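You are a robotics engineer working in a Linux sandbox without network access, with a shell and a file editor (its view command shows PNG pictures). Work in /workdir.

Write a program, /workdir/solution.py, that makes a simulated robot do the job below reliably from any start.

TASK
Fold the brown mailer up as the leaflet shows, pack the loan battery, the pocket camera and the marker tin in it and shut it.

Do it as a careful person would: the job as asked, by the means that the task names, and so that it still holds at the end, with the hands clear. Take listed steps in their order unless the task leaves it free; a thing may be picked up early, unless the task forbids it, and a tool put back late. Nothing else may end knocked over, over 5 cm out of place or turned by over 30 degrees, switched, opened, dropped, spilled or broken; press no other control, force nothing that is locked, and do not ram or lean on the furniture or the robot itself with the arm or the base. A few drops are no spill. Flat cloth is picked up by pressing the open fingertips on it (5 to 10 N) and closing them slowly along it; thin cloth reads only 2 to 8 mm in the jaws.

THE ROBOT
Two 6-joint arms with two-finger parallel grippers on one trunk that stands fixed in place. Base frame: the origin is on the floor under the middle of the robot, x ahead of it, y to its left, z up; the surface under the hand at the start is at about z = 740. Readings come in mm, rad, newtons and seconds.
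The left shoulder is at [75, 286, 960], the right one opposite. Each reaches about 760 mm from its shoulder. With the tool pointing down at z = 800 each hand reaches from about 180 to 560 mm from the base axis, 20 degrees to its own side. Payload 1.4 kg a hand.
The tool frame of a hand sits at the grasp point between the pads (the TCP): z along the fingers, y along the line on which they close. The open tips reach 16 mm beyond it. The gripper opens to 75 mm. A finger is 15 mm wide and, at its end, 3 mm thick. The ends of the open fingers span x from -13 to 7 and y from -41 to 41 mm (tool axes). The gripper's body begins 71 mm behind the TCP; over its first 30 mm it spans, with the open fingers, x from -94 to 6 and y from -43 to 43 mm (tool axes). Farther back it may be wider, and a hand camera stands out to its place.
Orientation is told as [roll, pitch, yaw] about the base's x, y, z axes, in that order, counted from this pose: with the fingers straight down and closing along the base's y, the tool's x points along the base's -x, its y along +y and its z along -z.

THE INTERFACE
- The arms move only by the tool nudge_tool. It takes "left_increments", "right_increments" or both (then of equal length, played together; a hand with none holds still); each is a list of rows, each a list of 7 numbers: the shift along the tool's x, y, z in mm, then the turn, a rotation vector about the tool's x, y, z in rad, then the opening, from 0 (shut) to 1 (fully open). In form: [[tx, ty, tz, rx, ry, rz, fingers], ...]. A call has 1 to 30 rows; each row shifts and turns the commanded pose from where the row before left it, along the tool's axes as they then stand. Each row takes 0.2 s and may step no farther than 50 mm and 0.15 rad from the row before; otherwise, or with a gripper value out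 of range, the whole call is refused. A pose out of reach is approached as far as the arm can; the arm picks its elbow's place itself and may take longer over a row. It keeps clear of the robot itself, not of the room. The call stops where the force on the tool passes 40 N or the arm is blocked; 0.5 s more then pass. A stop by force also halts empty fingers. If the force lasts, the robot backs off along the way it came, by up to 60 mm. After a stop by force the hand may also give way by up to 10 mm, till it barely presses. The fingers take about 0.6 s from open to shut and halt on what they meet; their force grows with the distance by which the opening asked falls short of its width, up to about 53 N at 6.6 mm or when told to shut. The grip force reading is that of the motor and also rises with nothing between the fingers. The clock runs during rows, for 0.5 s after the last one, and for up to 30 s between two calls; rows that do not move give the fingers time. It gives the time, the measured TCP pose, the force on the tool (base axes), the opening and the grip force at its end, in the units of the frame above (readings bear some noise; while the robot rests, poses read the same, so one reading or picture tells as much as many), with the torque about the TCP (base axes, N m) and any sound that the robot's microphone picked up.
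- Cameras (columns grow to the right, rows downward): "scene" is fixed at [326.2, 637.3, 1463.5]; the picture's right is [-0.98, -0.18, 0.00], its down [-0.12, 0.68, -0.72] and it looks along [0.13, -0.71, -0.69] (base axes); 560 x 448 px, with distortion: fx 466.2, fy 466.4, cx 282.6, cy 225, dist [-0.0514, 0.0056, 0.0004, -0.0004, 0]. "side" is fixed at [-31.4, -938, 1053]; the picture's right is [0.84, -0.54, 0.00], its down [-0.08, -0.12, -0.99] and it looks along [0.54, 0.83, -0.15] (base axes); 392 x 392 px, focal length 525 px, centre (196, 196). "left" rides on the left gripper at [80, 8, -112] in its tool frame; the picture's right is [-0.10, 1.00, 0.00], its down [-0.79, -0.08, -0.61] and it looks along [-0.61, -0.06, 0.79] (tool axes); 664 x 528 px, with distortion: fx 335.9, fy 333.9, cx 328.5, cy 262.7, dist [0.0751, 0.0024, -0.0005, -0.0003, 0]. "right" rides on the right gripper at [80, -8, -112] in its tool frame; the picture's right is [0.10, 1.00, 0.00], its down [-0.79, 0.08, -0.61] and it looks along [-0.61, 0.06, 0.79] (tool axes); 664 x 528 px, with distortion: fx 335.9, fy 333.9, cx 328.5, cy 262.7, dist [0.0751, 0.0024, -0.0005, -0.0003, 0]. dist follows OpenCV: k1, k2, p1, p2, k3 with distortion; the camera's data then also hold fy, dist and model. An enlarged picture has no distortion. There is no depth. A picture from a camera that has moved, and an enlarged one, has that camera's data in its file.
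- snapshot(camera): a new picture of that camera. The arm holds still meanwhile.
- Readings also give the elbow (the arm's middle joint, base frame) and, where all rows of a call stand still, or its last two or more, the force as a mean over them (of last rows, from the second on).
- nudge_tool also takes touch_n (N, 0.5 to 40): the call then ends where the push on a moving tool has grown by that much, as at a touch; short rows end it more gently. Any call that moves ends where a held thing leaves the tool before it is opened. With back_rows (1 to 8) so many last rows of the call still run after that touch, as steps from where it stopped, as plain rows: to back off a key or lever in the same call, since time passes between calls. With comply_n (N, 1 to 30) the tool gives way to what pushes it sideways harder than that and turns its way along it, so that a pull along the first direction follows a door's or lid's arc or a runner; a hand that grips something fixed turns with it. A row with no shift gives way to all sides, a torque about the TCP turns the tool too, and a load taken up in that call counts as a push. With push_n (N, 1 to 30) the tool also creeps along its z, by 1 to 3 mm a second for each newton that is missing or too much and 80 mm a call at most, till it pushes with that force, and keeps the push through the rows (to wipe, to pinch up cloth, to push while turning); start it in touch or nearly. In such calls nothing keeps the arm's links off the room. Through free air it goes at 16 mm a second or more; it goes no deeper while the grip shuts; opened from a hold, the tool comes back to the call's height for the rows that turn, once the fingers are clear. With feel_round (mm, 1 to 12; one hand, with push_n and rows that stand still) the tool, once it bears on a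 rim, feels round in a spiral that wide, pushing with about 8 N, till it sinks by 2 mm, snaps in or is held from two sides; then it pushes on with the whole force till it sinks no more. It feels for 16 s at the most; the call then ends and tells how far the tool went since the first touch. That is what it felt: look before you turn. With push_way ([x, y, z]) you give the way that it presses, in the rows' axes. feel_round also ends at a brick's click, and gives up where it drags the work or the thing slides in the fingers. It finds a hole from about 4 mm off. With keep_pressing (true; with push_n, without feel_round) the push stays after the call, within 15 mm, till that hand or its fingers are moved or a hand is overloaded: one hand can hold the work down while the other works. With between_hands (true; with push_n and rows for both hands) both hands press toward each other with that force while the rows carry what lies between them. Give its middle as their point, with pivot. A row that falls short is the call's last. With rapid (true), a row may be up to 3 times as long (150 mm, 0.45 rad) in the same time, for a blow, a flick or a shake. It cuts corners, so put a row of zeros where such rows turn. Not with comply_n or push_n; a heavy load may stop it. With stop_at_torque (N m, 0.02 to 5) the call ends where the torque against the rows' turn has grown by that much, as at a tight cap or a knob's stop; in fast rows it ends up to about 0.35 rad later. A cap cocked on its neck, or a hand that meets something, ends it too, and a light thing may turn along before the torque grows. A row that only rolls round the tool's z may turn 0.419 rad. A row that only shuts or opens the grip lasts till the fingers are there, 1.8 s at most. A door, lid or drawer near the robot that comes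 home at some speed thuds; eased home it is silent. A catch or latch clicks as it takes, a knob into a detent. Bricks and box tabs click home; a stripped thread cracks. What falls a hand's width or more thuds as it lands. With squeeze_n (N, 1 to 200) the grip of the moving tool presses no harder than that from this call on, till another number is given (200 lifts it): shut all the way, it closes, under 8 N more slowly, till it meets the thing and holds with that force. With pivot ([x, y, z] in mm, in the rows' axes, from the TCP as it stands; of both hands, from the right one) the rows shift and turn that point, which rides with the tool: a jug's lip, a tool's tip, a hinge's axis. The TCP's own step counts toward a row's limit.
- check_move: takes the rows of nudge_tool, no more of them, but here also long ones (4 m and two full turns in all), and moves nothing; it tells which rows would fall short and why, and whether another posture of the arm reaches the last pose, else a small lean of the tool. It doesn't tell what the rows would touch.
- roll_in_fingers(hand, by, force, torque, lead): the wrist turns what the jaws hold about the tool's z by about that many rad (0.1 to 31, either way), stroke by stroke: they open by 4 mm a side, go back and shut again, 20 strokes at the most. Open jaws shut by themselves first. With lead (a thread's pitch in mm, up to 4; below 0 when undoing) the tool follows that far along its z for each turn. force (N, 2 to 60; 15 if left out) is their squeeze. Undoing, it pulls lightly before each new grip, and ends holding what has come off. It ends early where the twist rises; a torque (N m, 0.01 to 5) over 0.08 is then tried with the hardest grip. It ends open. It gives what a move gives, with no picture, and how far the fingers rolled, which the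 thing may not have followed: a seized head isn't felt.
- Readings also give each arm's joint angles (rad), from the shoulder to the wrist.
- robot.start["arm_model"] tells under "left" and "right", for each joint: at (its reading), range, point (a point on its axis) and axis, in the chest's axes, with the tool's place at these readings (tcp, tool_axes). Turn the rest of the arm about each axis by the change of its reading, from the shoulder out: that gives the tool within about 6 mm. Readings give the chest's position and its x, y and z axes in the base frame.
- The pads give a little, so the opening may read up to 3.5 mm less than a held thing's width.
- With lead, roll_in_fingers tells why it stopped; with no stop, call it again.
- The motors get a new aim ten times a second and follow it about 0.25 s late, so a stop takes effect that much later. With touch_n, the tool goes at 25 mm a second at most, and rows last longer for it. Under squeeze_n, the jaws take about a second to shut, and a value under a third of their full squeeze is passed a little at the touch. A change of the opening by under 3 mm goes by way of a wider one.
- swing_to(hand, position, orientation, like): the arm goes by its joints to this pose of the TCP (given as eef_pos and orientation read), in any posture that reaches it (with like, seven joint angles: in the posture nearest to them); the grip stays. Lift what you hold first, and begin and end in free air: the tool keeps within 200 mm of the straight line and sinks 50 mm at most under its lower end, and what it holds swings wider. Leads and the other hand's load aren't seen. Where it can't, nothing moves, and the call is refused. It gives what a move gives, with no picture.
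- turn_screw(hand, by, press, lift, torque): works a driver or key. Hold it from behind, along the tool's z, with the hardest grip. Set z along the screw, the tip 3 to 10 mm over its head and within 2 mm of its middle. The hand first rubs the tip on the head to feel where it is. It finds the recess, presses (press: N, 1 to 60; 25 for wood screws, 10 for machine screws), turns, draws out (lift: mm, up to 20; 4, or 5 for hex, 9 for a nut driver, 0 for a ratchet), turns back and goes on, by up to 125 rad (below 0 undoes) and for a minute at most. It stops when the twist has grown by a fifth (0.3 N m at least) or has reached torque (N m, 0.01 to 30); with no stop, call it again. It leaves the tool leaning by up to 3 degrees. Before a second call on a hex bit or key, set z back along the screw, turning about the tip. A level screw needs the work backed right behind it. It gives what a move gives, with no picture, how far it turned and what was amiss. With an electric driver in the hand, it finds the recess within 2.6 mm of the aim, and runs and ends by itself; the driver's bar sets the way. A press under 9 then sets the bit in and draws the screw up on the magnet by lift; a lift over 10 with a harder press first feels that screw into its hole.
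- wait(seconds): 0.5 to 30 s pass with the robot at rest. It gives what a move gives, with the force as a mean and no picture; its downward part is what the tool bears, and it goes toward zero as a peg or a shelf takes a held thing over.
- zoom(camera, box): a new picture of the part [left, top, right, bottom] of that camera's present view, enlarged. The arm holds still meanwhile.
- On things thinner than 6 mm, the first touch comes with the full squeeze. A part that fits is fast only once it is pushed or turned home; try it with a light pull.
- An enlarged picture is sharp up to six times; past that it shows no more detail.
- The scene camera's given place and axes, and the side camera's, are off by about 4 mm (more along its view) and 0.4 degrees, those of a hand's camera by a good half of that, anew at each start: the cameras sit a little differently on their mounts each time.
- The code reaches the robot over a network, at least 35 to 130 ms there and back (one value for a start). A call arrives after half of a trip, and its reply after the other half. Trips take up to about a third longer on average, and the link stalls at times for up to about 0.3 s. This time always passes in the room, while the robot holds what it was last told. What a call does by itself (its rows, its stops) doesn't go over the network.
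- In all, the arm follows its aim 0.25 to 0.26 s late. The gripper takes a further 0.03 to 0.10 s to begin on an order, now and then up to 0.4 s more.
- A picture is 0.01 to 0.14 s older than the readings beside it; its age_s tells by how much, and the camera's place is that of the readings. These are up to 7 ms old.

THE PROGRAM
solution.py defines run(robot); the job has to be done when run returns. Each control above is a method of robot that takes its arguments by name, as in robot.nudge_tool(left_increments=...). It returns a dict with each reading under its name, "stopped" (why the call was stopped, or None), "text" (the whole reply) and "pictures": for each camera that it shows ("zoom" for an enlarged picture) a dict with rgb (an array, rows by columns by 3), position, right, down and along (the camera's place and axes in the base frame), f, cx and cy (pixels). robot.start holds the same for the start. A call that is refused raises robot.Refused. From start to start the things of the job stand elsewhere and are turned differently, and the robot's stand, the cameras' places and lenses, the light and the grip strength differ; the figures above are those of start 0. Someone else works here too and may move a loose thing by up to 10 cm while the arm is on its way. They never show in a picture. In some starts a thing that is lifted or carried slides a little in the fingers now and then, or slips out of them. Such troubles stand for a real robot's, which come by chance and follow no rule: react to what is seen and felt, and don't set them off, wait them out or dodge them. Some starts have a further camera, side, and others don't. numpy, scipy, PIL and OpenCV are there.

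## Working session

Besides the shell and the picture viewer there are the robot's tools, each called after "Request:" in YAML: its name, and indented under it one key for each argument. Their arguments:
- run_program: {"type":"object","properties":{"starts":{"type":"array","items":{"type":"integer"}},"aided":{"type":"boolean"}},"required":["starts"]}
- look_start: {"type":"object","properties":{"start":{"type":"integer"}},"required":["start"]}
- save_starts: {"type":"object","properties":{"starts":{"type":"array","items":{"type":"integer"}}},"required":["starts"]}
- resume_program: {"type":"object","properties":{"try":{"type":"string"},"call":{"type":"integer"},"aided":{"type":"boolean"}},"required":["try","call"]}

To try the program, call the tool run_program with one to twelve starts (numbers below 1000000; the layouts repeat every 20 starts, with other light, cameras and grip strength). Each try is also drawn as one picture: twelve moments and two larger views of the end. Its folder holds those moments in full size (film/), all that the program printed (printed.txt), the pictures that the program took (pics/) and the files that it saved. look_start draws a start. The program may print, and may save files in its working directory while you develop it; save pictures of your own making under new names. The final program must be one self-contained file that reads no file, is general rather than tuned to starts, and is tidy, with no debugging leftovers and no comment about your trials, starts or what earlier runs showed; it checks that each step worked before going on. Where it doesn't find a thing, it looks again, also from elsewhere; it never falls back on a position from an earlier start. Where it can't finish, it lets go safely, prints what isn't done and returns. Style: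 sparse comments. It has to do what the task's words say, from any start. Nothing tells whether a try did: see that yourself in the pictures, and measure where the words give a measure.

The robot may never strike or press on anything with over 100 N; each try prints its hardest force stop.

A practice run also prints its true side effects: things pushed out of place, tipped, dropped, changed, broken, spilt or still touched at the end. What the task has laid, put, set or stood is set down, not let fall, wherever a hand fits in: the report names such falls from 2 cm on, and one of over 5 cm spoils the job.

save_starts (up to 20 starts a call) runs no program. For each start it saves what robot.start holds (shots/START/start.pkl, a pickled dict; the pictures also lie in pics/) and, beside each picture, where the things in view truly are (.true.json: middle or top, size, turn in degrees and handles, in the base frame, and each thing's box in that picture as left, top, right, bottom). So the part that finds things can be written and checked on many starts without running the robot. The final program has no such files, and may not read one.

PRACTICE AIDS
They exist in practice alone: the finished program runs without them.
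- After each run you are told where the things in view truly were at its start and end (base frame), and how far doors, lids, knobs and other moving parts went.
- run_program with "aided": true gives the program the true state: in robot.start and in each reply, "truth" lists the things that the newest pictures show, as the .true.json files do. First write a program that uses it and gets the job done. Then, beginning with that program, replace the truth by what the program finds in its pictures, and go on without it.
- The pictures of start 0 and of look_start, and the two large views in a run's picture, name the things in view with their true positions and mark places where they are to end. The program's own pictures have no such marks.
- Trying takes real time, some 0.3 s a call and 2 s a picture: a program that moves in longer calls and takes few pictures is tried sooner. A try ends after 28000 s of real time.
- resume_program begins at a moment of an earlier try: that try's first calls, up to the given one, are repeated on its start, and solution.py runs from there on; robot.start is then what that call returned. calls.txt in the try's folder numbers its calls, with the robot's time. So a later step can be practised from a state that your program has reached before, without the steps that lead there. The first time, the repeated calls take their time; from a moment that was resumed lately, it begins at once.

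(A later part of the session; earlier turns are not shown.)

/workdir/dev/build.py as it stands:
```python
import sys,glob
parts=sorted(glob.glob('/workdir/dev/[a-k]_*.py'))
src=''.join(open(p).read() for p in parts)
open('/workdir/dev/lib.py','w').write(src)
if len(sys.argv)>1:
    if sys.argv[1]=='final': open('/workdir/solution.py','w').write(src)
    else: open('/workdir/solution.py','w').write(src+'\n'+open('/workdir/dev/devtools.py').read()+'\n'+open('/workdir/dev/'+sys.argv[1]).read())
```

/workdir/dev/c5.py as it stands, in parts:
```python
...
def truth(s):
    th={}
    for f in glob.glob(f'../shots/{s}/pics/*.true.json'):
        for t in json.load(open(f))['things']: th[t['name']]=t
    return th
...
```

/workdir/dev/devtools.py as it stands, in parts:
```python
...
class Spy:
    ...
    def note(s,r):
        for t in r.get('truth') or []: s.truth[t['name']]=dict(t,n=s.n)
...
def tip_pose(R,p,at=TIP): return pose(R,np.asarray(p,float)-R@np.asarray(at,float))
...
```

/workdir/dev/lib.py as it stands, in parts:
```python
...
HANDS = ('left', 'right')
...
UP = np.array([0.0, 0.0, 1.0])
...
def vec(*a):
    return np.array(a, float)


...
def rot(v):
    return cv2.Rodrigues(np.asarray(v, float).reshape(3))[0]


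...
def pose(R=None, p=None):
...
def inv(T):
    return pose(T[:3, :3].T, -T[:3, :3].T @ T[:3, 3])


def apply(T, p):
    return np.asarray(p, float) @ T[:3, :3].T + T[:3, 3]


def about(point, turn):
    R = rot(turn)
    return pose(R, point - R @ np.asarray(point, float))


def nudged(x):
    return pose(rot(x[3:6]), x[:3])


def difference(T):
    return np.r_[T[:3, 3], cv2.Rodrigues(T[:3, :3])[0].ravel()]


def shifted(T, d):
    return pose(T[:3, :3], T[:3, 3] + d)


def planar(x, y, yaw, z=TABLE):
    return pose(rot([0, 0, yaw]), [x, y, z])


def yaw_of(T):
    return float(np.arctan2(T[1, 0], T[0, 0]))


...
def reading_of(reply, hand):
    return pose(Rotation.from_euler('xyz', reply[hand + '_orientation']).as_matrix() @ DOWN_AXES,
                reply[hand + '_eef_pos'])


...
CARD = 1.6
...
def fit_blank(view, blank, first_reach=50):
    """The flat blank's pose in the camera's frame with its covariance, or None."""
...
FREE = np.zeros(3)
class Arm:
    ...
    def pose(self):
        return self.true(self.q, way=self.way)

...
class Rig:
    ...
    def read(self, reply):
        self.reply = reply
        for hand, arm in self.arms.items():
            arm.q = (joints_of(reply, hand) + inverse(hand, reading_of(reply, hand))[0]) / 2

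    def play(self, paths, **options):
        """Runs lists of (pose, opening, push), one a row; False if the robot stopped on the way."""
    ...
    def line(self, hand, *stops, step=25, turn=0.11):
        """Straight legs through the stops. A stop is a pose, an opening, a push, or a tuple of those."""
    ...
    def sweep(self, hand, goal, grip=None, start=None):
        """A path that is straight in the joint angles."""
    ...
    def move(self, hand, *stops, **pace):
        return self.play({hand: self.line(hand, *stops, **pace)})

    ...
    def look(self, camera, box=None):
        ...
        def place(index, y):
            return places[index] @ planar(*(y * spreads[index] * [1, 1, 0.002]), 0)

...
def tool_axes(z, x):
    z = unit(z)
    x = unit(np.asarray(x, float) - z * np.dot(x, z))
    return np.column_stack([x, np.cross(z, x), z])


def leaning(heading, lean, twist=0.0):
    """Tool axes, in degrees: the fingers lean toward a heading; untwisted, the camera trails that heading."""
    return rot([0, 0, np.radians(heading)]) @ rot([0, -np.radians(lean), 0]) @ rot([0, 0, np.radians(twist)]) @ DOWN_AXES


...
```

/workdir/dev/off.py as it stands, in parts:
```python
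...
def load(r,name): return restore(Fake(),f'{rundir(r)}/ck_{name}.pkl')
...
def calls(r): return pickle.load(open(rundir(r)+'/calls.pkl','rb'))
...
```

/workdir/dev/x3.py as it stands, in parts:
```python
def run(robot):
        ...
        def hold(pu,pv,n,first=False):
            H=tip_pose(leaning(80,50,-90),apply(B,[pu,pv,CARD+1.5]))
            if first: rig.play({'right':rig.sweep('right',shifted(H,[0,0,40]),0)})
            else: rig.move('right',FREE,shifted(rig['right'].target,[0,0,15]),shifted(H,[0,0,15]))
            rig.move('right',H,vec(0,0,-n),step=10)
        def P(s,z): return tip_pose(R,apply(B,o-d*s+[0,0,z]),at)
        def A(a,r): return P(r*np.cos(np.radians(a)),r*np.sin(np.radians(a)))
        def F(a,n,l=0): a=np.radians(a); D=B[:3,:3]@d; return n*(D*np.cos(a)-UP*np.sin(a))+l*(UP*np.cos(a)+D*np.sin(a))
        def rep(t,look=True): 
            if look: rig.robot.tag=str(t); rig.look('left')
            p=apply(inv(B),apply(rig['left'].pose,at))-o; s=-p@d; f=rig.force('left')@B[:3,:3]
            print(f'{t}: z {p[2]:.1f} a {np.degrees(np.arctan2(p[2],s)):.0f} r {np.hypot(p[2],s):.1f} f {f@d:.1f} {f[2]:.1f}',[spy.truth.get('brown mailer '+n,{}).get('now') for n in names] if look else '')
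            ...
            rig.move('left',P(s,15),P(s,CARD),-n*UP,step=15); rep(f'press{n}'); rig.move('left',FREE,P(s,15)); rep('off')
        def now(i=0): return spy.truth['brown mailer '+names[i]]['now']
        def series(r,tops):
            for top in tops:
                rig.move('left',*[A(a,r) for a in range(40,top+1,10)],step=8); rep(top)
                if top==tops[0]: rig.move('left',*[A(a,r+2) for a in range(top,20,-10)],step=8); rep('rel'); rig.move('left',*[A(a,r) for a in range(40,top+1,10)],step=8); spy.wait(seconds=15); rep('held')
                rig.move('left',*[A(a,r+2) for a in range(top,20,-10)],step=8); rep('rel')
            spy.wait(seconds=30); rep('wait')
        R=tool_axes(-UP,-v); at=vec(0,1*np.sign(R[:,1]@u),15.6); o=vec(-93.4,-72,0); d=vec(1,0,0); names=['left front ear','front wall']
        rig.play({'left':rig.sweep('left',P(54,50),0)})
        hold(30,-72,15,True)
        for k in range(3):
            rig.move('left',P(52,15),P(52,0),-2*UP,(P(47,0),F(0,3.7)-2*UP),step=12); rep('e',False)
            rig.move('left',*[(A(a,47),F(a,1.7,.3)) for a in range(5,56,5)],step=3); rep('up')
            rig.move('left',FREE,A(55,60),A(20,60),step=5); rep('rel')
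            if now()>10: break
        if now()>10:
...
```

```bash
cd /workdir/dev; cat >> devtools.py <<'EOF'
def advance(rig,run,upto=10**6):
    """bring a restored rig to a later call of a run"""
    import glob
    for n,k,a,r in pickle.load(open(sorted(glob.glob(f'/workdir/runs/{run}*'))[0]+'/calls.pkl','rb')):
        if n<=rig.robot.n or n>upto: continue
        rig.robot.n=n; rig.robot.note(r)
        if k=='nudge_tool':
            rig.read(r)
            for h in HANDS:
                for row in a.get(h+'_increments',[]):
                    rig[h].command=rig[h].command@nudged(np.array(row[:6])); rig[h].grip=row[6]
                if r['stopped']: rig[h].command=reading_of(r,h)
                rig[h].aim=rig[h].q
    print('advanced to',rig.robot.n)
EOF
python3 - <<'EOF'
s=open('x3.py').read()
a=s.index("        R=tool_axes(-UP,-v); at"); b=s.index("    finally")
s=s[:a]+'''        advance(rig,'018')
        R=rot(-v*.7)@tool_axes(-UP,-v); at=vec(0,1*np.sign(R[:,1]@u),15.6); o=vec(-95.7,22,0); d=vec(1,0,0); names=['left outer wall','left wall top','left inner wall']
        def cycle(top,secs,n=0):
            rig.move('left',*[A(a,42) for a in range(60,top+1,10)],step=10)
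            if n: rig.move('left',A(170,20),-n*UP)
            rep(f'{top} {secs}s {n}N')
            for k in range(0,secs,30): spy.wait(seconds=min(30,secs-k))
            if n: rig.move('left',FREE,A(150,42))
            rig.move('left',*[A(a,42) for a in range(top,50,-10)],step=10); rep('  rel')
        cycle(150,0); cycle(150,0); cycle(150,10); cycle(150,30); cycle(150,60); cycle(170,0); cycle(170,0,10); cycle(170,20,10)
        rig.move('left',A(60,130),A(120,130)); rig.move('left',A(130,70),step=15)
        R=tool_axes(-UP,-v)
        rig.move('left',A(130,60),A(130,45))
        for top in (70,45,10):
            rig.move('left',*[A(a,42) for a in range(120,top-1,-10)],step=10); rep(f'back {top}')
            rig.move('left',*[A(a,42) for a in range(top,131,10)],step=10); rep('  rel')
'''+s[b:]
s=s.replace("A(60,130),A(120,130)); rig.move('left',A(130,70),step=15)","A(60,60),A(65,140),A(110,150))").replace("rig.move('left',A(130,60),A(130,45))","rig.move('left',A(125,130),A(150,70),A(130,45))")
open('x3.py','w').write(s)
EOF
python3 build.py x3.py; tail -3 /workdir/runs/018_start7/calls.txt
```

```text
79 153.0 s snapshot
80 183.6 s wait
81 183.6 s snapshot
```

Request:
resume_program:
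  try: "018_start7"
  call: 81
  aided: true

```text
start 7: the program ran to its end; ended at 378 s after 55 calls; force stops 0; side effects: kit box is still touched; picture: runs/019_start7/film.png
truly, at the start (base frame, mm): brown mailer middle [395.0, -2.0, 741.0], turned -111.0 degrees; loan battery middle [515.0, 233.0, 753.0], turned 94.0 degrees; brown mailer inside top [398.0, -3.0, 742.0], turned -111.0 degrees; pocket camera middle [550.0, -244.0, 754.0], turned 24.0 degrees; marker tin middle [474.0, -214.0, 752.0], turned -76.0 degrees; marker block middle [359.0, -495.0, 752.0], turned 82.0 degrees; brown mailer front wall middle [323.0, 26.0, 741.0], turned to 0.0 degrees (shut 90.0, open 0.0); brown mailer left front ear middle [366.0, 133.0, 741.0], turned to -0.0 degrees (shut 90.0, open 0.0); marker block middle [359.0, -595.0, 752.0], turned 6.0 degrees; brown mailer right front ear middle [283.0, -82.0, 741.0], turned to -0.0 degrees (shut 90.0, open 0.0); marker block middle [414.0, -395.0, 752.0], turned 96.0 degrees; brown mailer left outer wall middle [439.0, 112.0, 741.0], turned to -0.0 degrees (shut 90.0, open 0.0); brown mailer left wall top middle [449.0, 138.0, 741.0], turned to -0.0 degrees (shut 90.0, open 0.0); brown mailer left inner wall middle [459.0, 164.0, 741.0], turned to 0.0 degrees (shut 90.0, open 0.0); marker block middle [359.0, -695.0, 752.0], turned -6.0 degrees; brown mailer right outer wall middle [350.0, -115.0, 741.0], turned to -0.0 degrees (shut 90.0, open 0.0)
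truly, at the end (base frame, mm): brown mailer middle [396.0, -1.0, 741.0], turned -111.0 degrees; loan battery middle [516.0, 228.0, 753.0], turned 95.0 degrees; brown mailer inside top [399.0, -2.0, 742.0], turned -111.0 degrees; pocket camera middle [550.0, -244.0, 754.0], turned 24.0 degrees; brown mailer left outer wall middle [438.0, 108.0, 757.0], turned to 36.9 degrees (shut 90.0, open 0.0); brown mailer right outer wall middle [352.0, -114.0, 741.0], turned to 0.0 degrees (shut 90.0, open 0.0); brown mailer left wall top middle [446.0, 129.0, 774.0], turned to 18.3 degrees (shut 90.0, open 0.0); brown mailer right back ear middle [424.0, -135.0, 741.0], turned to 0.1 degrees (shut 90.0, open 0.0); brown mailer back wall middle [467.0, -28.0, 741.0], turned to 0.0 degrees (shut 90.0, open 0.0); brown mailer left back ear middle [507.0, 80.0, 741.0], turned to 0.0 degrees (shut 90.0, open 0.0); brown mailer left inner wall middle [451.0, 144.0, 797.0], turned to -1.1 degrees (shut 90.0, open 0.0); brown mailer right wall top middle [341.0, -141.0, 741.0], turned to -0.0 degrees (shut 90.0, open 0.0); brown mailer left front ear middle [367.0, 134.0, 741.0], turned to 0.2 degrees (shut 90.0, open 0.0); brown mailer front wall middle [324.0, 27.0, 741.0], turned to 0.0 degrees (shut 90.0, open 0.0); brown mailer right inner wall middle [331.0, -167.0, 741.0], turned to -0.0 degrees (shut 90.0, open 0.0); brown mailer right lid wing middle [501.0, -156.0, 741.0], turned to 0.0 degrees (shut 90.0, open 0.0)
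truly, parts that move: brown mailer front wall turns from 90 (shut) to 0 (open) degrees: 0 at the start, 0 to 0 on the way, 0 at the end; brown mailer left front ear turns from 90 (shut) to 0 (open) degrees: -0 at the start, -0 to 0.3 on the way, 0.2 at the end; brown mailer right front ear turns from 90 (shut) to 0 (open) degrees: -0 at the start, -0 to -0 on the way, 0 at the end; brown mailer left outer wall turns from 90 (shut) to 0 (open) degrees: -0 at the start, -0 to 172 on the way, 36.9 at the end; brown mailer left wall top turns from 90 (shut) to 0 (open) degrees: -0 at the start, -0 to 54 on the way, 18.3 at the end; brown mailer left inner wall turns from 90 (shut) to 0 (open) degrees: 0 at the start, -2.2 to 14.8 on the way, -1.1 at the end; brown mailer right outer wall turns from 90 (shut) to 0 (open) degrees: -0 at the start, -0 to -0 on the way, 0 at the end; brown mailer right inner wall turns from 90 (shut) to 0 (open) degrees: 0 at the start, 0 to 0 on the way, -0 at the end
advanced to 81
150 0s 0N: z 21.5 a 147 r 39.5 f -0.7 0.9 [150.2, 24.0, 0.9]
  rel: z 36.5 a 62 r 41.3 f 0.3 0.6 [80.8, 24.0, 0.9]
150 0s 0N: z 22.3 a 147 r 40.8 f -0.7 2.2 [149.7, 24.0, 0.9]
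  rel: z 36.7 a 62 r 41.4 f 0.1 0.3 [83.4, 24.0, 0.9]
150 10s 0N: z 22.7 a 146 r 40.8 f -0.7 0.6 [149.2, 24.0, 0.9]
  rel: z 36.1 a 62 r 41.1 f 0.6 0.0 [89.9, 24.0, 0.9]
150 30s 0N: z 22.2 a 147 r 40.7 f -1.3 0.1 [150.4, 24.0, 0.9]
  rel: z 37.1 a 62 r 42.2 f 1.2 -0.1 [91.7, 23.9, 0.9]
150 60s 0N: z 23.4 a 145 r 41.1 f 0.1 1.5 [148.5, 23.9, 0.9]
  rel: z 36.2 a 63 r 40.8 f 0.2 0.5 [91.7, 23.9, 0.8]
170 0s 0N: z 10.1 a 165 r 40.3 f -1.2 1.8 [170.3, 17.7, -1.2]
  rel: z 36.2 a 62 r 41.2 f 1.1 0.3 [96.5, 18.7, -1.2]
170 0s 10N: z 4.1 a 171 r 27.0 f 0.8 10.7 [172.0, 15.2, -2.2]
  rel: z 37.0 a 62 r 41.8 f 0.4 -0.4 [101.9, 19.3, -1.0]
170 20s 10N: z 4.2 a 171 r 26.6 f 2.3 10.3 [172.0, 15.3, -2.2]
  rel: z 37.2 a 62 r 42.2 f 1.7 1.7 [105.7, 19.2, -1.0]
back 70: z 38.3 a 70 r 40.8 f 0.5 -0.6 [61.4, 18.7, -1.0]
  rel: z 32.7 a 129 r 42.1 f -0.3 0.8 [81.9, 18.7, -1.0]
back 45: z 33.1 a 53 r 41.3 f 0.6 0.6 [50.7, 18.4, -1.1]
  rel: z 34.9 a 124 r 42.2 f 0.4 -0.9 [80.3, 18.4, -1.0]
back 10: z 9.2 a 13 r 40.3 f -0.2 0.2 [9.3, 18.2, -1.1]
  rel: z 32.2 a 128 r 40.6 f -1.2 -0.3 [36.9, 18.3, -1.1]
```

```bash
cd /workdir/dev; python3 - <<'EOF'
s=open('x3.py').read()
a=s.index("        advance(rig,'018')"); b=s.index("    finally")
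s=s[:a]+'''        o=vec(-25,-51,0); d=vec(0,1,0); names=['front wall']; R0=tool_axes(-UP,u); R=R0; at=vec(0,1*np.sign(R[:,1]@v),15.6)
        hold(-24,20,15,True)
        rig.play({'left':rig.sweep('left',P(56,50),0)})
        def loosen(secs,top=6):
            nonlocal R
            R=R0
            rig.move('left',P(56,12),P(56,0),-2*UP,(P(51,0),F(0,4.3)-2*UP),step=12)
            rig.move('left',(P(51.5,top),F(3,3,.3)),step=3); rep('lift')
            if secs: spy.wait(seconds=secs)
            rig.move('left',(P(51.5,2),F(0,1.5)),step=2); rig.move('left',(P(57,2),FREE),step=3); rep(f'gap after {secs}')
        def deep(tilt,n,top):
            nonlocal R
            R=rot(u*np.radians(tilt))@R0
            rig.move('left',P(56,5),P(56,0),-2*UP,(P(51,0),F(0,2.3+n)-2*UP),step=12); rep(f'e {tilt} {n}')
            path=[]
            for a in range(3,top+1,3):
                R=rot(u*np.radians(min(35,tilt+a*2.5)))@R0; path.append((A(a,51),F(a,n,.6)))
            rig.move('left',*path,step=3); rep('up')
        loosen(0); loosen(15); loosen(15,8)
        for tilt,n in ((5,2.5),(0,3.5),(10,2)):
            deep(tilt,n,12)
            ok=spy.truth['brown mailer front wall']['now']>5
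            if ok:
                rig.move('left',*[(A(a,51),F(a,n,.6)) for a in range(15,46,5)],step=3); rep('up45')
                ok=spy.truth['brown mailer front wall']['now']>20
            rig.move('left',FREE,shifted(rig['left'].target,-25*v)); rep('rel')
            if ok: break
            loosen(10)
        rig.play({'left':rig.line('left',shifted(rig['left'].target,[0,60,90]))})
        rig.move('right',FREE,shifted(rig['right'].target,[0,0,30]))
        for n in (3,6,10):
            H=tip_pose(leaning(40,10),apply(B,[0,20,CARD]),[4,0,15.6])
            rig.move('right',(shifted(H,[0,0,20]),1.0),H,-n*UP)
            M=about(apply(B,[0,20,0]),[0,0,np.radians(15)]); M[0,3]-=20
            rig.move('right',M@H,step=5,turn=.06); got=rig['right'].pose@inv(H); rig.move('right',FREE,shifted(M@H,[0,0,90]))
            vw=rig.look('right'); s=fit_blank(vw,M@B,40)
            N=vw.place@s[0]; N=planar(N[0,3],N[1,3],yaw_of(N)); print('drag',n,'asked',difference(inv(B)@M@B)[[0,1,5]]*[1,1,57],'hand',difference(inv(B)@got@B)[[0,1,5]]*[1,1,57],'blank',difference(inv(B)@N)[[0,1,5]]*[1,1,57]); B=N
'''+s[b:]
open('x3.py','w').write(s)
EOF
python3 build.py x3.py
```

```text
(no output)
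```

Request:
resume_program:
  try: "007_start7"
  call: 28
  aided: true

```text
start 7: the program crashed; ended at 181 s after 76 calls; force stops 0; side effects: none; picture: runs/020_start7/film.png
truly, at the start (base frame, mm): brown mailer middle [395.0, -2.0, 741.0], turned -111.0 degrees; loan battery middle [515.0, 233.0, 753.0], turned 94.0 degrees; brown mailer inside top [398.0, -3.0, 742.0], turned -111.0 degrees; pocket camera middle [550.0, -244.0, 754.0], turned 24.0 degrees; marker tin middle [474.0, -214.0, 752.0], turned -76.0 degrees; marker block middle [359.0, -495.0, 752.0], turned 82.0 degrees; brown mailer front wall middle [323.0, 26.0, 741.0], turned to 0.0 degrees (shut 90.0, open 0.0); brown mailer left front ear middle [366.0, 133.0, 741.0], turned to -0.0 degrees (shut 90.0, open 0.0); marker block middle [359.0, -595.0, 752.0], turned 6.0 degrees; brown mailer right front ear middle [283.0, -82.0, 741.0], turned to -0.0 degrees (shut 90.0, open 0.0); marker block middle [414.0, -395.0, 752.0], turned 96.0 degrees; brown mailer left outer wall middle [439.0, 112.0, 741.0], turned to -0.0 degrees (shut 90.0, open 0.0); brown mailer left wall top middle [449.0, 138.0, 741.0], turned to -0.0 degrees (shut 90.0, open 0.0); brown mailer left inner wall middle [459.0, 164.0, 741.0], turned to 0.0 degrees (shut 90.0, open 0.0); marker block middle [359.0, -695.0, 752.0], turned -6.0 degrees; brown mailer right outer wall middle [350.0, -115.0, 741.0], turned to -0.0 degrees (shut 90.0, open 0.0)
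truly, at the end (base frame, mm): brown mailer middle [383.0, -4.0, 741.0], turned -109.0 degrees; loan battery middle [515.0, 233.0, 753.0], turned 94.0 degrees; brown mailer inside top [386.0, -5.0, 742.0], turned -109.0 degrees; pocket camera middle [550.0, -244.0, 754.0], turned 24.0 degrees; brown mailer left front ear middle [350.0, 130.0, 741.0], turned to 0.1 degrees (shut 90.0, open 0.0); brown mailer back wall middle [455.0, -30.0, 741.0], turned to 0.0 degrees (shut 90.0, open 0.0); brown mailer front wall middle [310.0, 22.0, 741.0], turned to 0.8 degrees (shut 90.0, open 0.0); brown mailer left outer wall middle [423.0, 111.0, 741.0], turned to 0.0 degrees (shut 90.0, open 0.0); brown mailer left wall top middle [433.0, 138.0, 741.0], turned to -0.0 degrees (shut 90.0, open 0.0); brown mailer left inner wall middle [442.0, 164.0, 741.0], turned to -0.0 degrees (shut 90.0, open 0.0); brown mailer left back ear middle [492.0, 80.0, 741.0], turned to 0.0 degrees (shut 90.0, open 0.0); brown mailer lid middle [527.0, -55.0, 741.0], turned to -0.0 degrees (shut 90.0, open 0.0); brown mailer right inner wall middle [323.0, -172.0, 741.0], turned to -0.0 degrees (shut 90.0, open 0.0); brown mailer right lid wing middle [493.0, -156.0, 741.0], turned to 0.0 degrees (shut 90.0, open 0.0); brown mailer left lid wing middle [564.0, 45.0, 741.0], turned to 0.0 degrees (shut 90.0, open 0.0); brown mailer tuck flap middle [595.0, -79.0, 741.0], turned to 0.0 degrees (shut 90.0, open 0.0)
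truly, parts that move: brown mailer front wall turns from 90 (shut) to 0 (open) degrees: 0 at the start, 0 to 5.9 on the way, 0.8 at the end; brown mailer left front ear turns from 90 (shut) to 0 (open) degrees: -0 at the start, -0 to 0.1 on the way, 0.1 at the end; brown mailer right front ear turns from 90 (shut) to 0 (open) degrees: -0 at the start, -0 to 1.1 on the way, 1.1 at the end; brown mailer left outer wall turns from 90 (shut) to 0 (open) degrees: -0 at the start, -0 to 0.3 on the way, 0 at the end; brown mailer left wall top turns from 90 (shut) to 0 (open) degrees: -0 at the start, -0 to -0 on the way, -0 at the end; brown mailer left inner wall turns from 90 (shut) to 0 (open) degrees: 0 at the start, 0 to 0 on the way, -0 at the end; brown mailer right outer wall turns from 90 (shut) to 0 (open) degrees: -0 at the start, -0 to 0.6 on the way, 0.2 at the end; brown mailer right inner wall turns from 90 (shut) to 0 (open) degrees: 0 at the start, 0 to 0 on the way, -0 at the end
lift: z 4.7 a 5 r 50.6 f -2.6 -1.4 [4.0]
gap after 0: z 1.8 a 2 r 57.9 f 0.7 -0.5 [0.6]
lift: z 5.6 a 6 r 50.0 f -0.9 -1.0 [5.6]
gap after 15: z 1.7 a 2 r 54.9 f 0.6 -0.5 [0.0]
lift: z 15.3 a 27 r 34.1 f 1.5 -0.7 [0.0]
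gap after 15: z 1.3 a 1 r 56.3 f 1.3 -1.0 [0.0]
e 5 2.5: z 2.6 a 3 r 44.1 f -2.6 -0.8 [0.0]
up: z 24.1 a 37 r 40.0 f 1.6 -0.4 [0.0]
rel: z 8.2 a 8 r 62.3 f 0.7 -0.7 [0.0]
lift: z 10.7 a 51 r 13.8 f -0.8 0.1 [0.0]
gap after 10: z 1.9 a 3 r 34.9 f -0.4 2.0 [0.0]
e 0 3.5: z 11.4 a 130 r 14.9 f -0.1 0.9 [0.0]
up: z 26.0 a 69 r 27.8 f -0.2 -1.1 [0.0]
rel: z 7.3 a 7 r 61.7 f 1.5 -0.6 [0.0]
lift: z 10.7 a 49 r 14.2 f -0.3 -0.7 [0.0]
gap after 10: z 2.3 a 4 r 35.0 f 1.0 0.2 [0.0]
e 10 2: z 6.7 a 32 r 12.6 f -1.0 1.7 [0.0]
up: z 19.4 a 42 r 29.3 f 1.0 0.3 [0.0]
rel: z 8.2 a 8 r 61.8 f 1.0 -1.8 [0.0]
lift: z 10.5 a 54 r 13.0 f 0.6 0.3 [0.0]
gap after 10: z 1.9 a 3 r 32.4 f -0.6 0.2 [0.0]
drag 3 asked [ 12.3 -18.   14.9] hand [ 2.1 -9.1 14.4] blank [ 2.2 -5.2  1.4]
drag 6 asked [ 11.8 -18.2  14.9] hand [-0.5 -3.8 14. ] blank [ 1.9 -4.2  0.5]
Traceback (most recent call last):
  File "solution.py", line 775, in run
    N=vw.place@s[0]; N=planar(N[0,3],N[1,3],yaw_of(N)); print('drag',n,'asked',difference(inv(B)@M@B)[[0,1,5]]*[1,1,57],'hand',difference(inv(B)@got@B)[[0,1,5]]*[1,1,57],'blank',difference(inv(B)@N)[[0,1,5]]*[1,1,57]); B=N
               ~^^^
TypeError: 'NoneType' object is not subscriptable
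```

```bash
cd /workdir; ls; ls dev runs; wc -l dev/*.py; cat dev/a_kin.py dev/b_model.py
```

```text
dev
pics
runs
shots
solution.py
start0
dev:
__pycache__
a_kin.py
b_model.py
build.py
c1.py
c2.py
c2b.py
c3.py
c4.py
c5.py
c_vision.py
d_rig.py
devtools.py
e1.py
e_setup.py
fit_004_start1.pkl
fit_004_start16.pkl
geo.py
kin0.py
lib.py
mont.py
off.py
rig0.py
sets.pkl
t1.py
t2.py
t3.py
t4.py
t5.py
x1.py
x2.py
x3.py

runs:
002_start9
003_start1
004_start1
004_start16
005_start7
006_start7
007_start7
008_start7
009_start7
010_start7
011_start7
012_start7
013_start7
014_start7
015_start7
016_start7
017_start7
018_start7
019_start7
020_start7
  150 dev/a_kin.py
   77 dev/b_model.py
    7 dev/build.py
   56 dev/c1.py
   27 dev/c2.py
    8 dev/c2b.py
   15 dev/c3.py
   39 dev/c4.py
   25 dev/c5.py
  167 dev/c_vision.py
  203 dev/d_rig.py
   71 dev/devtools.py
   28 dev/e1.py
   43 dev/e_setup.py
   77 dev/geo.py
   28 dev/kin0.py
  640 dev/lib.py
   16 dev/mont.py
   11 dev/off.py
   51 dev/rig0.py
   17 dev/t1.py
    9 dev/t2.py
    8 dev/t3.py
   14 dev/t4.py
   21 dev/t5.py
   24 dev/x1.py
   31 dev/x2.py
   63 dev/x3.py
 1926 total
import numpy as np
import cv2
from scipy.optimize import least_squares
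from scipy.spatial.transform import Rotation

HANDS = ('left', 'right')
SIDE = {'left': 1, 'right': -1}
TABLE = 740.0
UP = np.array([0.0, 0.0, 1.0])
DOWN_AXES = np.diag([-1.0, 1.0, -1.0])
JOINT_ZERO = np.array([0, 0, 1, 1, 1, 0]) * np.pi / 2
STIFFNESS = np.array([80.0, 80, 80, 10, 10, 10])
JOINT_LOW = np.array([-2.583, -1.535, 0.035, -1.535, 0.035, -2.059])
JOINT_HIGH = np.array([3.019, 2.059, 3.054, 1.535, 3.106, 2.059])


# ---------------------------------------------------------------- geometry

def vec(*a):
    return np.array(a, float)


def unit(v):
    v = np.asarray(v, float)
    return v / np.linalg.norm(v)


def rot(v):
    return cv2.Rodrigues(np.asarray(v, float).reshape(3))[0]


def rotvec(R):
    return Rotation.from_matrix(R).as_rotvec()


def pose(R=None, p=None):
    T = np.eye(4)
    if R is not None:
        T[:3, :3] = R
    if p is not None:
        T[:3, 3] = p
    return T


def inv(T):
    return pose(T[:3, :3].T, -T[:3, :3].T @ T[:3, 3])


def apply(T, p):
    return np.asarray(p, float) @ T[:3, :3].T + T[:3, 3]


def about(point, turn):
    R = rot(turn)
    return pose(R, point - R @ np.asarray(point, float))


def nudged(x):
    return pose(rot(x[3:6]), x[:3])


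def difference(T):
    return np.r_[T[:3, 3], cv2.Rodrigues(T[:3, :3])[0].ravel()]


def shifted(T, d):
    return pose(T[:3, :3], T[:3, 3] + d)


def planar(x, y, yaw, z=TABLE):
    return pose(rot([0, 0, yaw]), [x, y, z])


def yaw_of(T):
    return float(np.arctan2(T[1, 0], T[0, 0]))


def wrap(a):
    return (a + np.pi) % (2 * np.pi) - np.pi


def blend(A, B, t):
    return pose(A[:3, :3] @ rot(t * rotvec(A[:3, :3].T @ B[:3, :3])), A[:3, 3] + t * (B[:3, 3] - A[:3, 3]))


def gap(A, B):
    return np.linalg.norm(A[:3, 3] - B[:3, 3]), np.linalg.norm(rotvec(A[:3, :3].T @ B[:3, :3]))


# ---------------------------------------------------------------- arm kinematics

def joint_axes(hand):
    s = SIDE[hand]
    return np.array([[0, 0, -s], [0, 1, 0], [0, 1, 0], [0, 1, 0], [s, 0, 0], [0, 0, s]], float)


def chain(hand, q, base=np.zeros(6), longer=(0, 0)):
    """Frames of the six joints and of the tool."""
    offsets = ([0, 0, 0], [20, 0, 0], [0, 0, 264 + longer[0]], [245 + longer[1], 0, 60], [0, 0, -74], [0, 0, 0])
    T, frames = shifted(nudged(base), [60, 300 * SIDE[hand], 960]), []
    for offset, turn in zip(offsets, joint_axes(hand) * (q - JOINT_ZERO)[:, None]):
        T = T @ pose(rot(turn), offset)
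        frames.append(T)
    return frames + [T @ pose(DOWN_AXES, [-44, 0, -166.3])]


def forward(hand, q):
    return chain(hand, q)[-1]


def jacobian(hand, q, point):
    """How a point of the tool moves with each joint, in mm a radian."""
    frames = chain(hand, q)
    at = apply(frames[-1], point)
    return np.column_stack([np.cross(F[:3, :3] @ axis, at - F[:3, 3]) for F, axis in zip(frames, joint_axes(hand))])


def weight_torques(q):
    """Rough torques of the arm's own weight, in N m."""
    forearm, wrist = q[1] + q[2] - np.pi / 2, q[1] + q[2] + q[3] - np.pi
    hand = -1.3 * np.sin(wrist) + 0.1 * np.cos(wrist)
    elbow = hand + 4.7 * np.cos(forearm) + 1.3 * np.sin(forearm)
    return vec(0, elbow + 7.8 * np.sin(q[1]), elbow, hand, -0.55 * np.cos(wrist) * (q[4] - np.pi / 2), 0)


def inverse(hand, T):
    """Joint angles for a tool pose, and their least distance from a limit (below 0: out of reach)."""
    s = SIDE[hand]
    w = apply(T, [-44, 0, -166.3]) - [60, 300 * s, 960]
    heading = np.arctan2(w[1], w[0])
    R = rot([0, 0, -heading]) @ T[:3, :3] @ DOWN_AXES
    side = -np.arcsin(np.clip(R[1, 2], -1, 1))
    pitch = np.arctan2(R[0, 2], R[2, 2])
    roll = np.arctan2(R[1, 0], R[1, 1])
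    r, h = np.hypot(w[0], w[1]) - 20 + 74 * np.sin(pitch), w[2] + 74 * np.cos(pitch)
    a, b, d = 264.0, np.hypot(245, 60), np.hypot(r, h)
    bend = np.arccos(np.clip((d * d - a * a - b * b) / (2 * a * b), -1, 1))
    q1 = np.arctan2(r, h) - np.arctan2(b * np.sin(bend), a + b * np.cos(bend))
    q2 = bend + np.arctan2(60, 245)
    q = vec(-s * heading, q1, q2, wrap(pitch - q1 - q2 + np.pi), np.pi / 2 + s * side, s * roll)
    return q, min((q - JOINT_LOW).min(), (JOINT_HIGH - q).min(), (a + b - 4 - d) / 100)


def joints_of(reply, hand):
    return np.delete(np.array(reply[hand + '_joint angles'], float), 2)


def reading_of(reply, hand):
    return pose(Rotation.from_euler('xyz', reply[hand + '_orientation']).as_matrix() @ DOWN_AXES,
                reply[hand + '_eef_pos'])


# ---------------------------------------------------------------- the mailer
# Mailer frame: origin on the table under the middle of the base, u along the front wall, v toward the lid.
# A panel on the +u side is named with '+', its mirror image with '-'.

CARD = 1.6


def symmetric(half):
    return half + [(-u, v) for u, v in half[::-1]]


def make_panels():
    ear = [(93.4, 53.2), (136, 53.2), (140.5, 58), (140.5, 85), (116, 99.5), (93.4, 101)]
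    middle = {
        'base': (None, (0, 0), (1, 0), symmetric([(95.7, -51), (95.7, 51)])),
        'front': ('base', (0, -51), (-1, 0), symmetric([(5, -93), (9, -96.5), (10.5, -102.7), (93.4, -102.7), (93.4, -51)])),
        'back': ('base', (0, 51), (1, 0), symmetric([(93.4, 51), (93.4, 102.8)])),
        'lid': ('back', (0, 102.8), (1, 0), symmetric([(87.4, 102.8), (87.4, 202.2)])),
        'tuck': ('lid', (0, 202.2), (1, 0), symmetric([(83.3, 202.2), (83.3, 231), (81, 239), (74, 246.5), (65, 248.9)]))}
    sides = {
        'front ear': ('front', 93.4, [(u, -v) for u, v in ear[::-1]]),
        'back ear': ('back', 93.4, ear),
        'outer': ('base', 95.7, [(95.7, -51.6), (147.7, -51.6), (147.7, 51.6), (95.7, 51.6)]),
        'top': ('outer', 147.7, [(147.7, -48.7), (152.6, -48.5), (152.6, 48.5), (147.7, 48.7)]),
        'inner': ('top', 152.6, [(152.6, -48.5), (203.3, -45.4), (203.3, 45.4), (152.6, 48.5)]),
        'wing': ('lid', 87.4, [(87.4, 104), (96, 106), (107, 113), (116, 123), (124, 134), (131.4, 147), (131.4, 182),
                               (87.4, 197.6)])}
    panels = {name: (parent, vec(*at, CARD / 2), vec(*axis, 0), np.array(outline, float))
              for name, (parent, at, axis, outline) in middle.items()}
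    for s, mark in ((1, '+'), (-1, '-')):
        for name, (parent, u, outline) in sides.items():
            panels[name + mark] = (parent + mark if parent in sides else parent, vec(s * u, 0, CARD / 2), vec(0, -s, 0),
                                   (np.array(outline, float) * [s, 1])[::s])
    return panels


PANELS = make_panels()


def panel_frames(angles):
    """Where each panel lies in the mailer frame, given the crease angles in degrees."""
    frames = {}
    for name, (parent, at, axis, _) in PANELS.items():
        frames[name] = np.eye(4) if parent is None else frames[parent] @ about(at, axis * np.radians(angles.get(name, 0)))
    return frames


def edge_samples(outline, step):
    points, normals = [], []
    for a, b in zip(outline, np.roll(outline, -1, 0)):
        length = np.linalg.norm(b - a)
        if length > 8:
            d = (b - a) / length
            n = max(1, int((length - 5) / step))
            for t in 2.5 + (np.arange(n) + 0.5) / n * (length - 5):
                points.append([*(a + d * t), 0])
                normals.append([d[1], -d[0], 0])
    return np.array(points), np.array(normals)


def inside(outline, p):
    a, b = outline[:, None], np.roll(outline, -1, 0)[:, None]
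    rise = b[..., 1] - a[..., 1]
    cross = a[..., 0] + (p[:, 1] - a[..., 1]) * (b[..., 0] - a[..., 0]) / np.where(rise == 0, 1e-9, rise)
    return (((a[..., 1] > p[:, 1]) != (b[..., 1] > p[:, 1])) & (p[:, 0] < cross)).sum(0) % 2 == 1


def blank_rim():
    parts = [edge_samples(panel[3], 5) for panel in PANELS.values()]
    points, normals = (np.vstack(x) for x in zip(*parts))
    free = ~np.any([inside(panel[3], points + k * normals) for panel in PANELS.values() for k in (1, 6)], 0)
    return points[free] + [0, 0, CARD], normals[free]


RIM, RIM_NORMALS = blank_rim()
```

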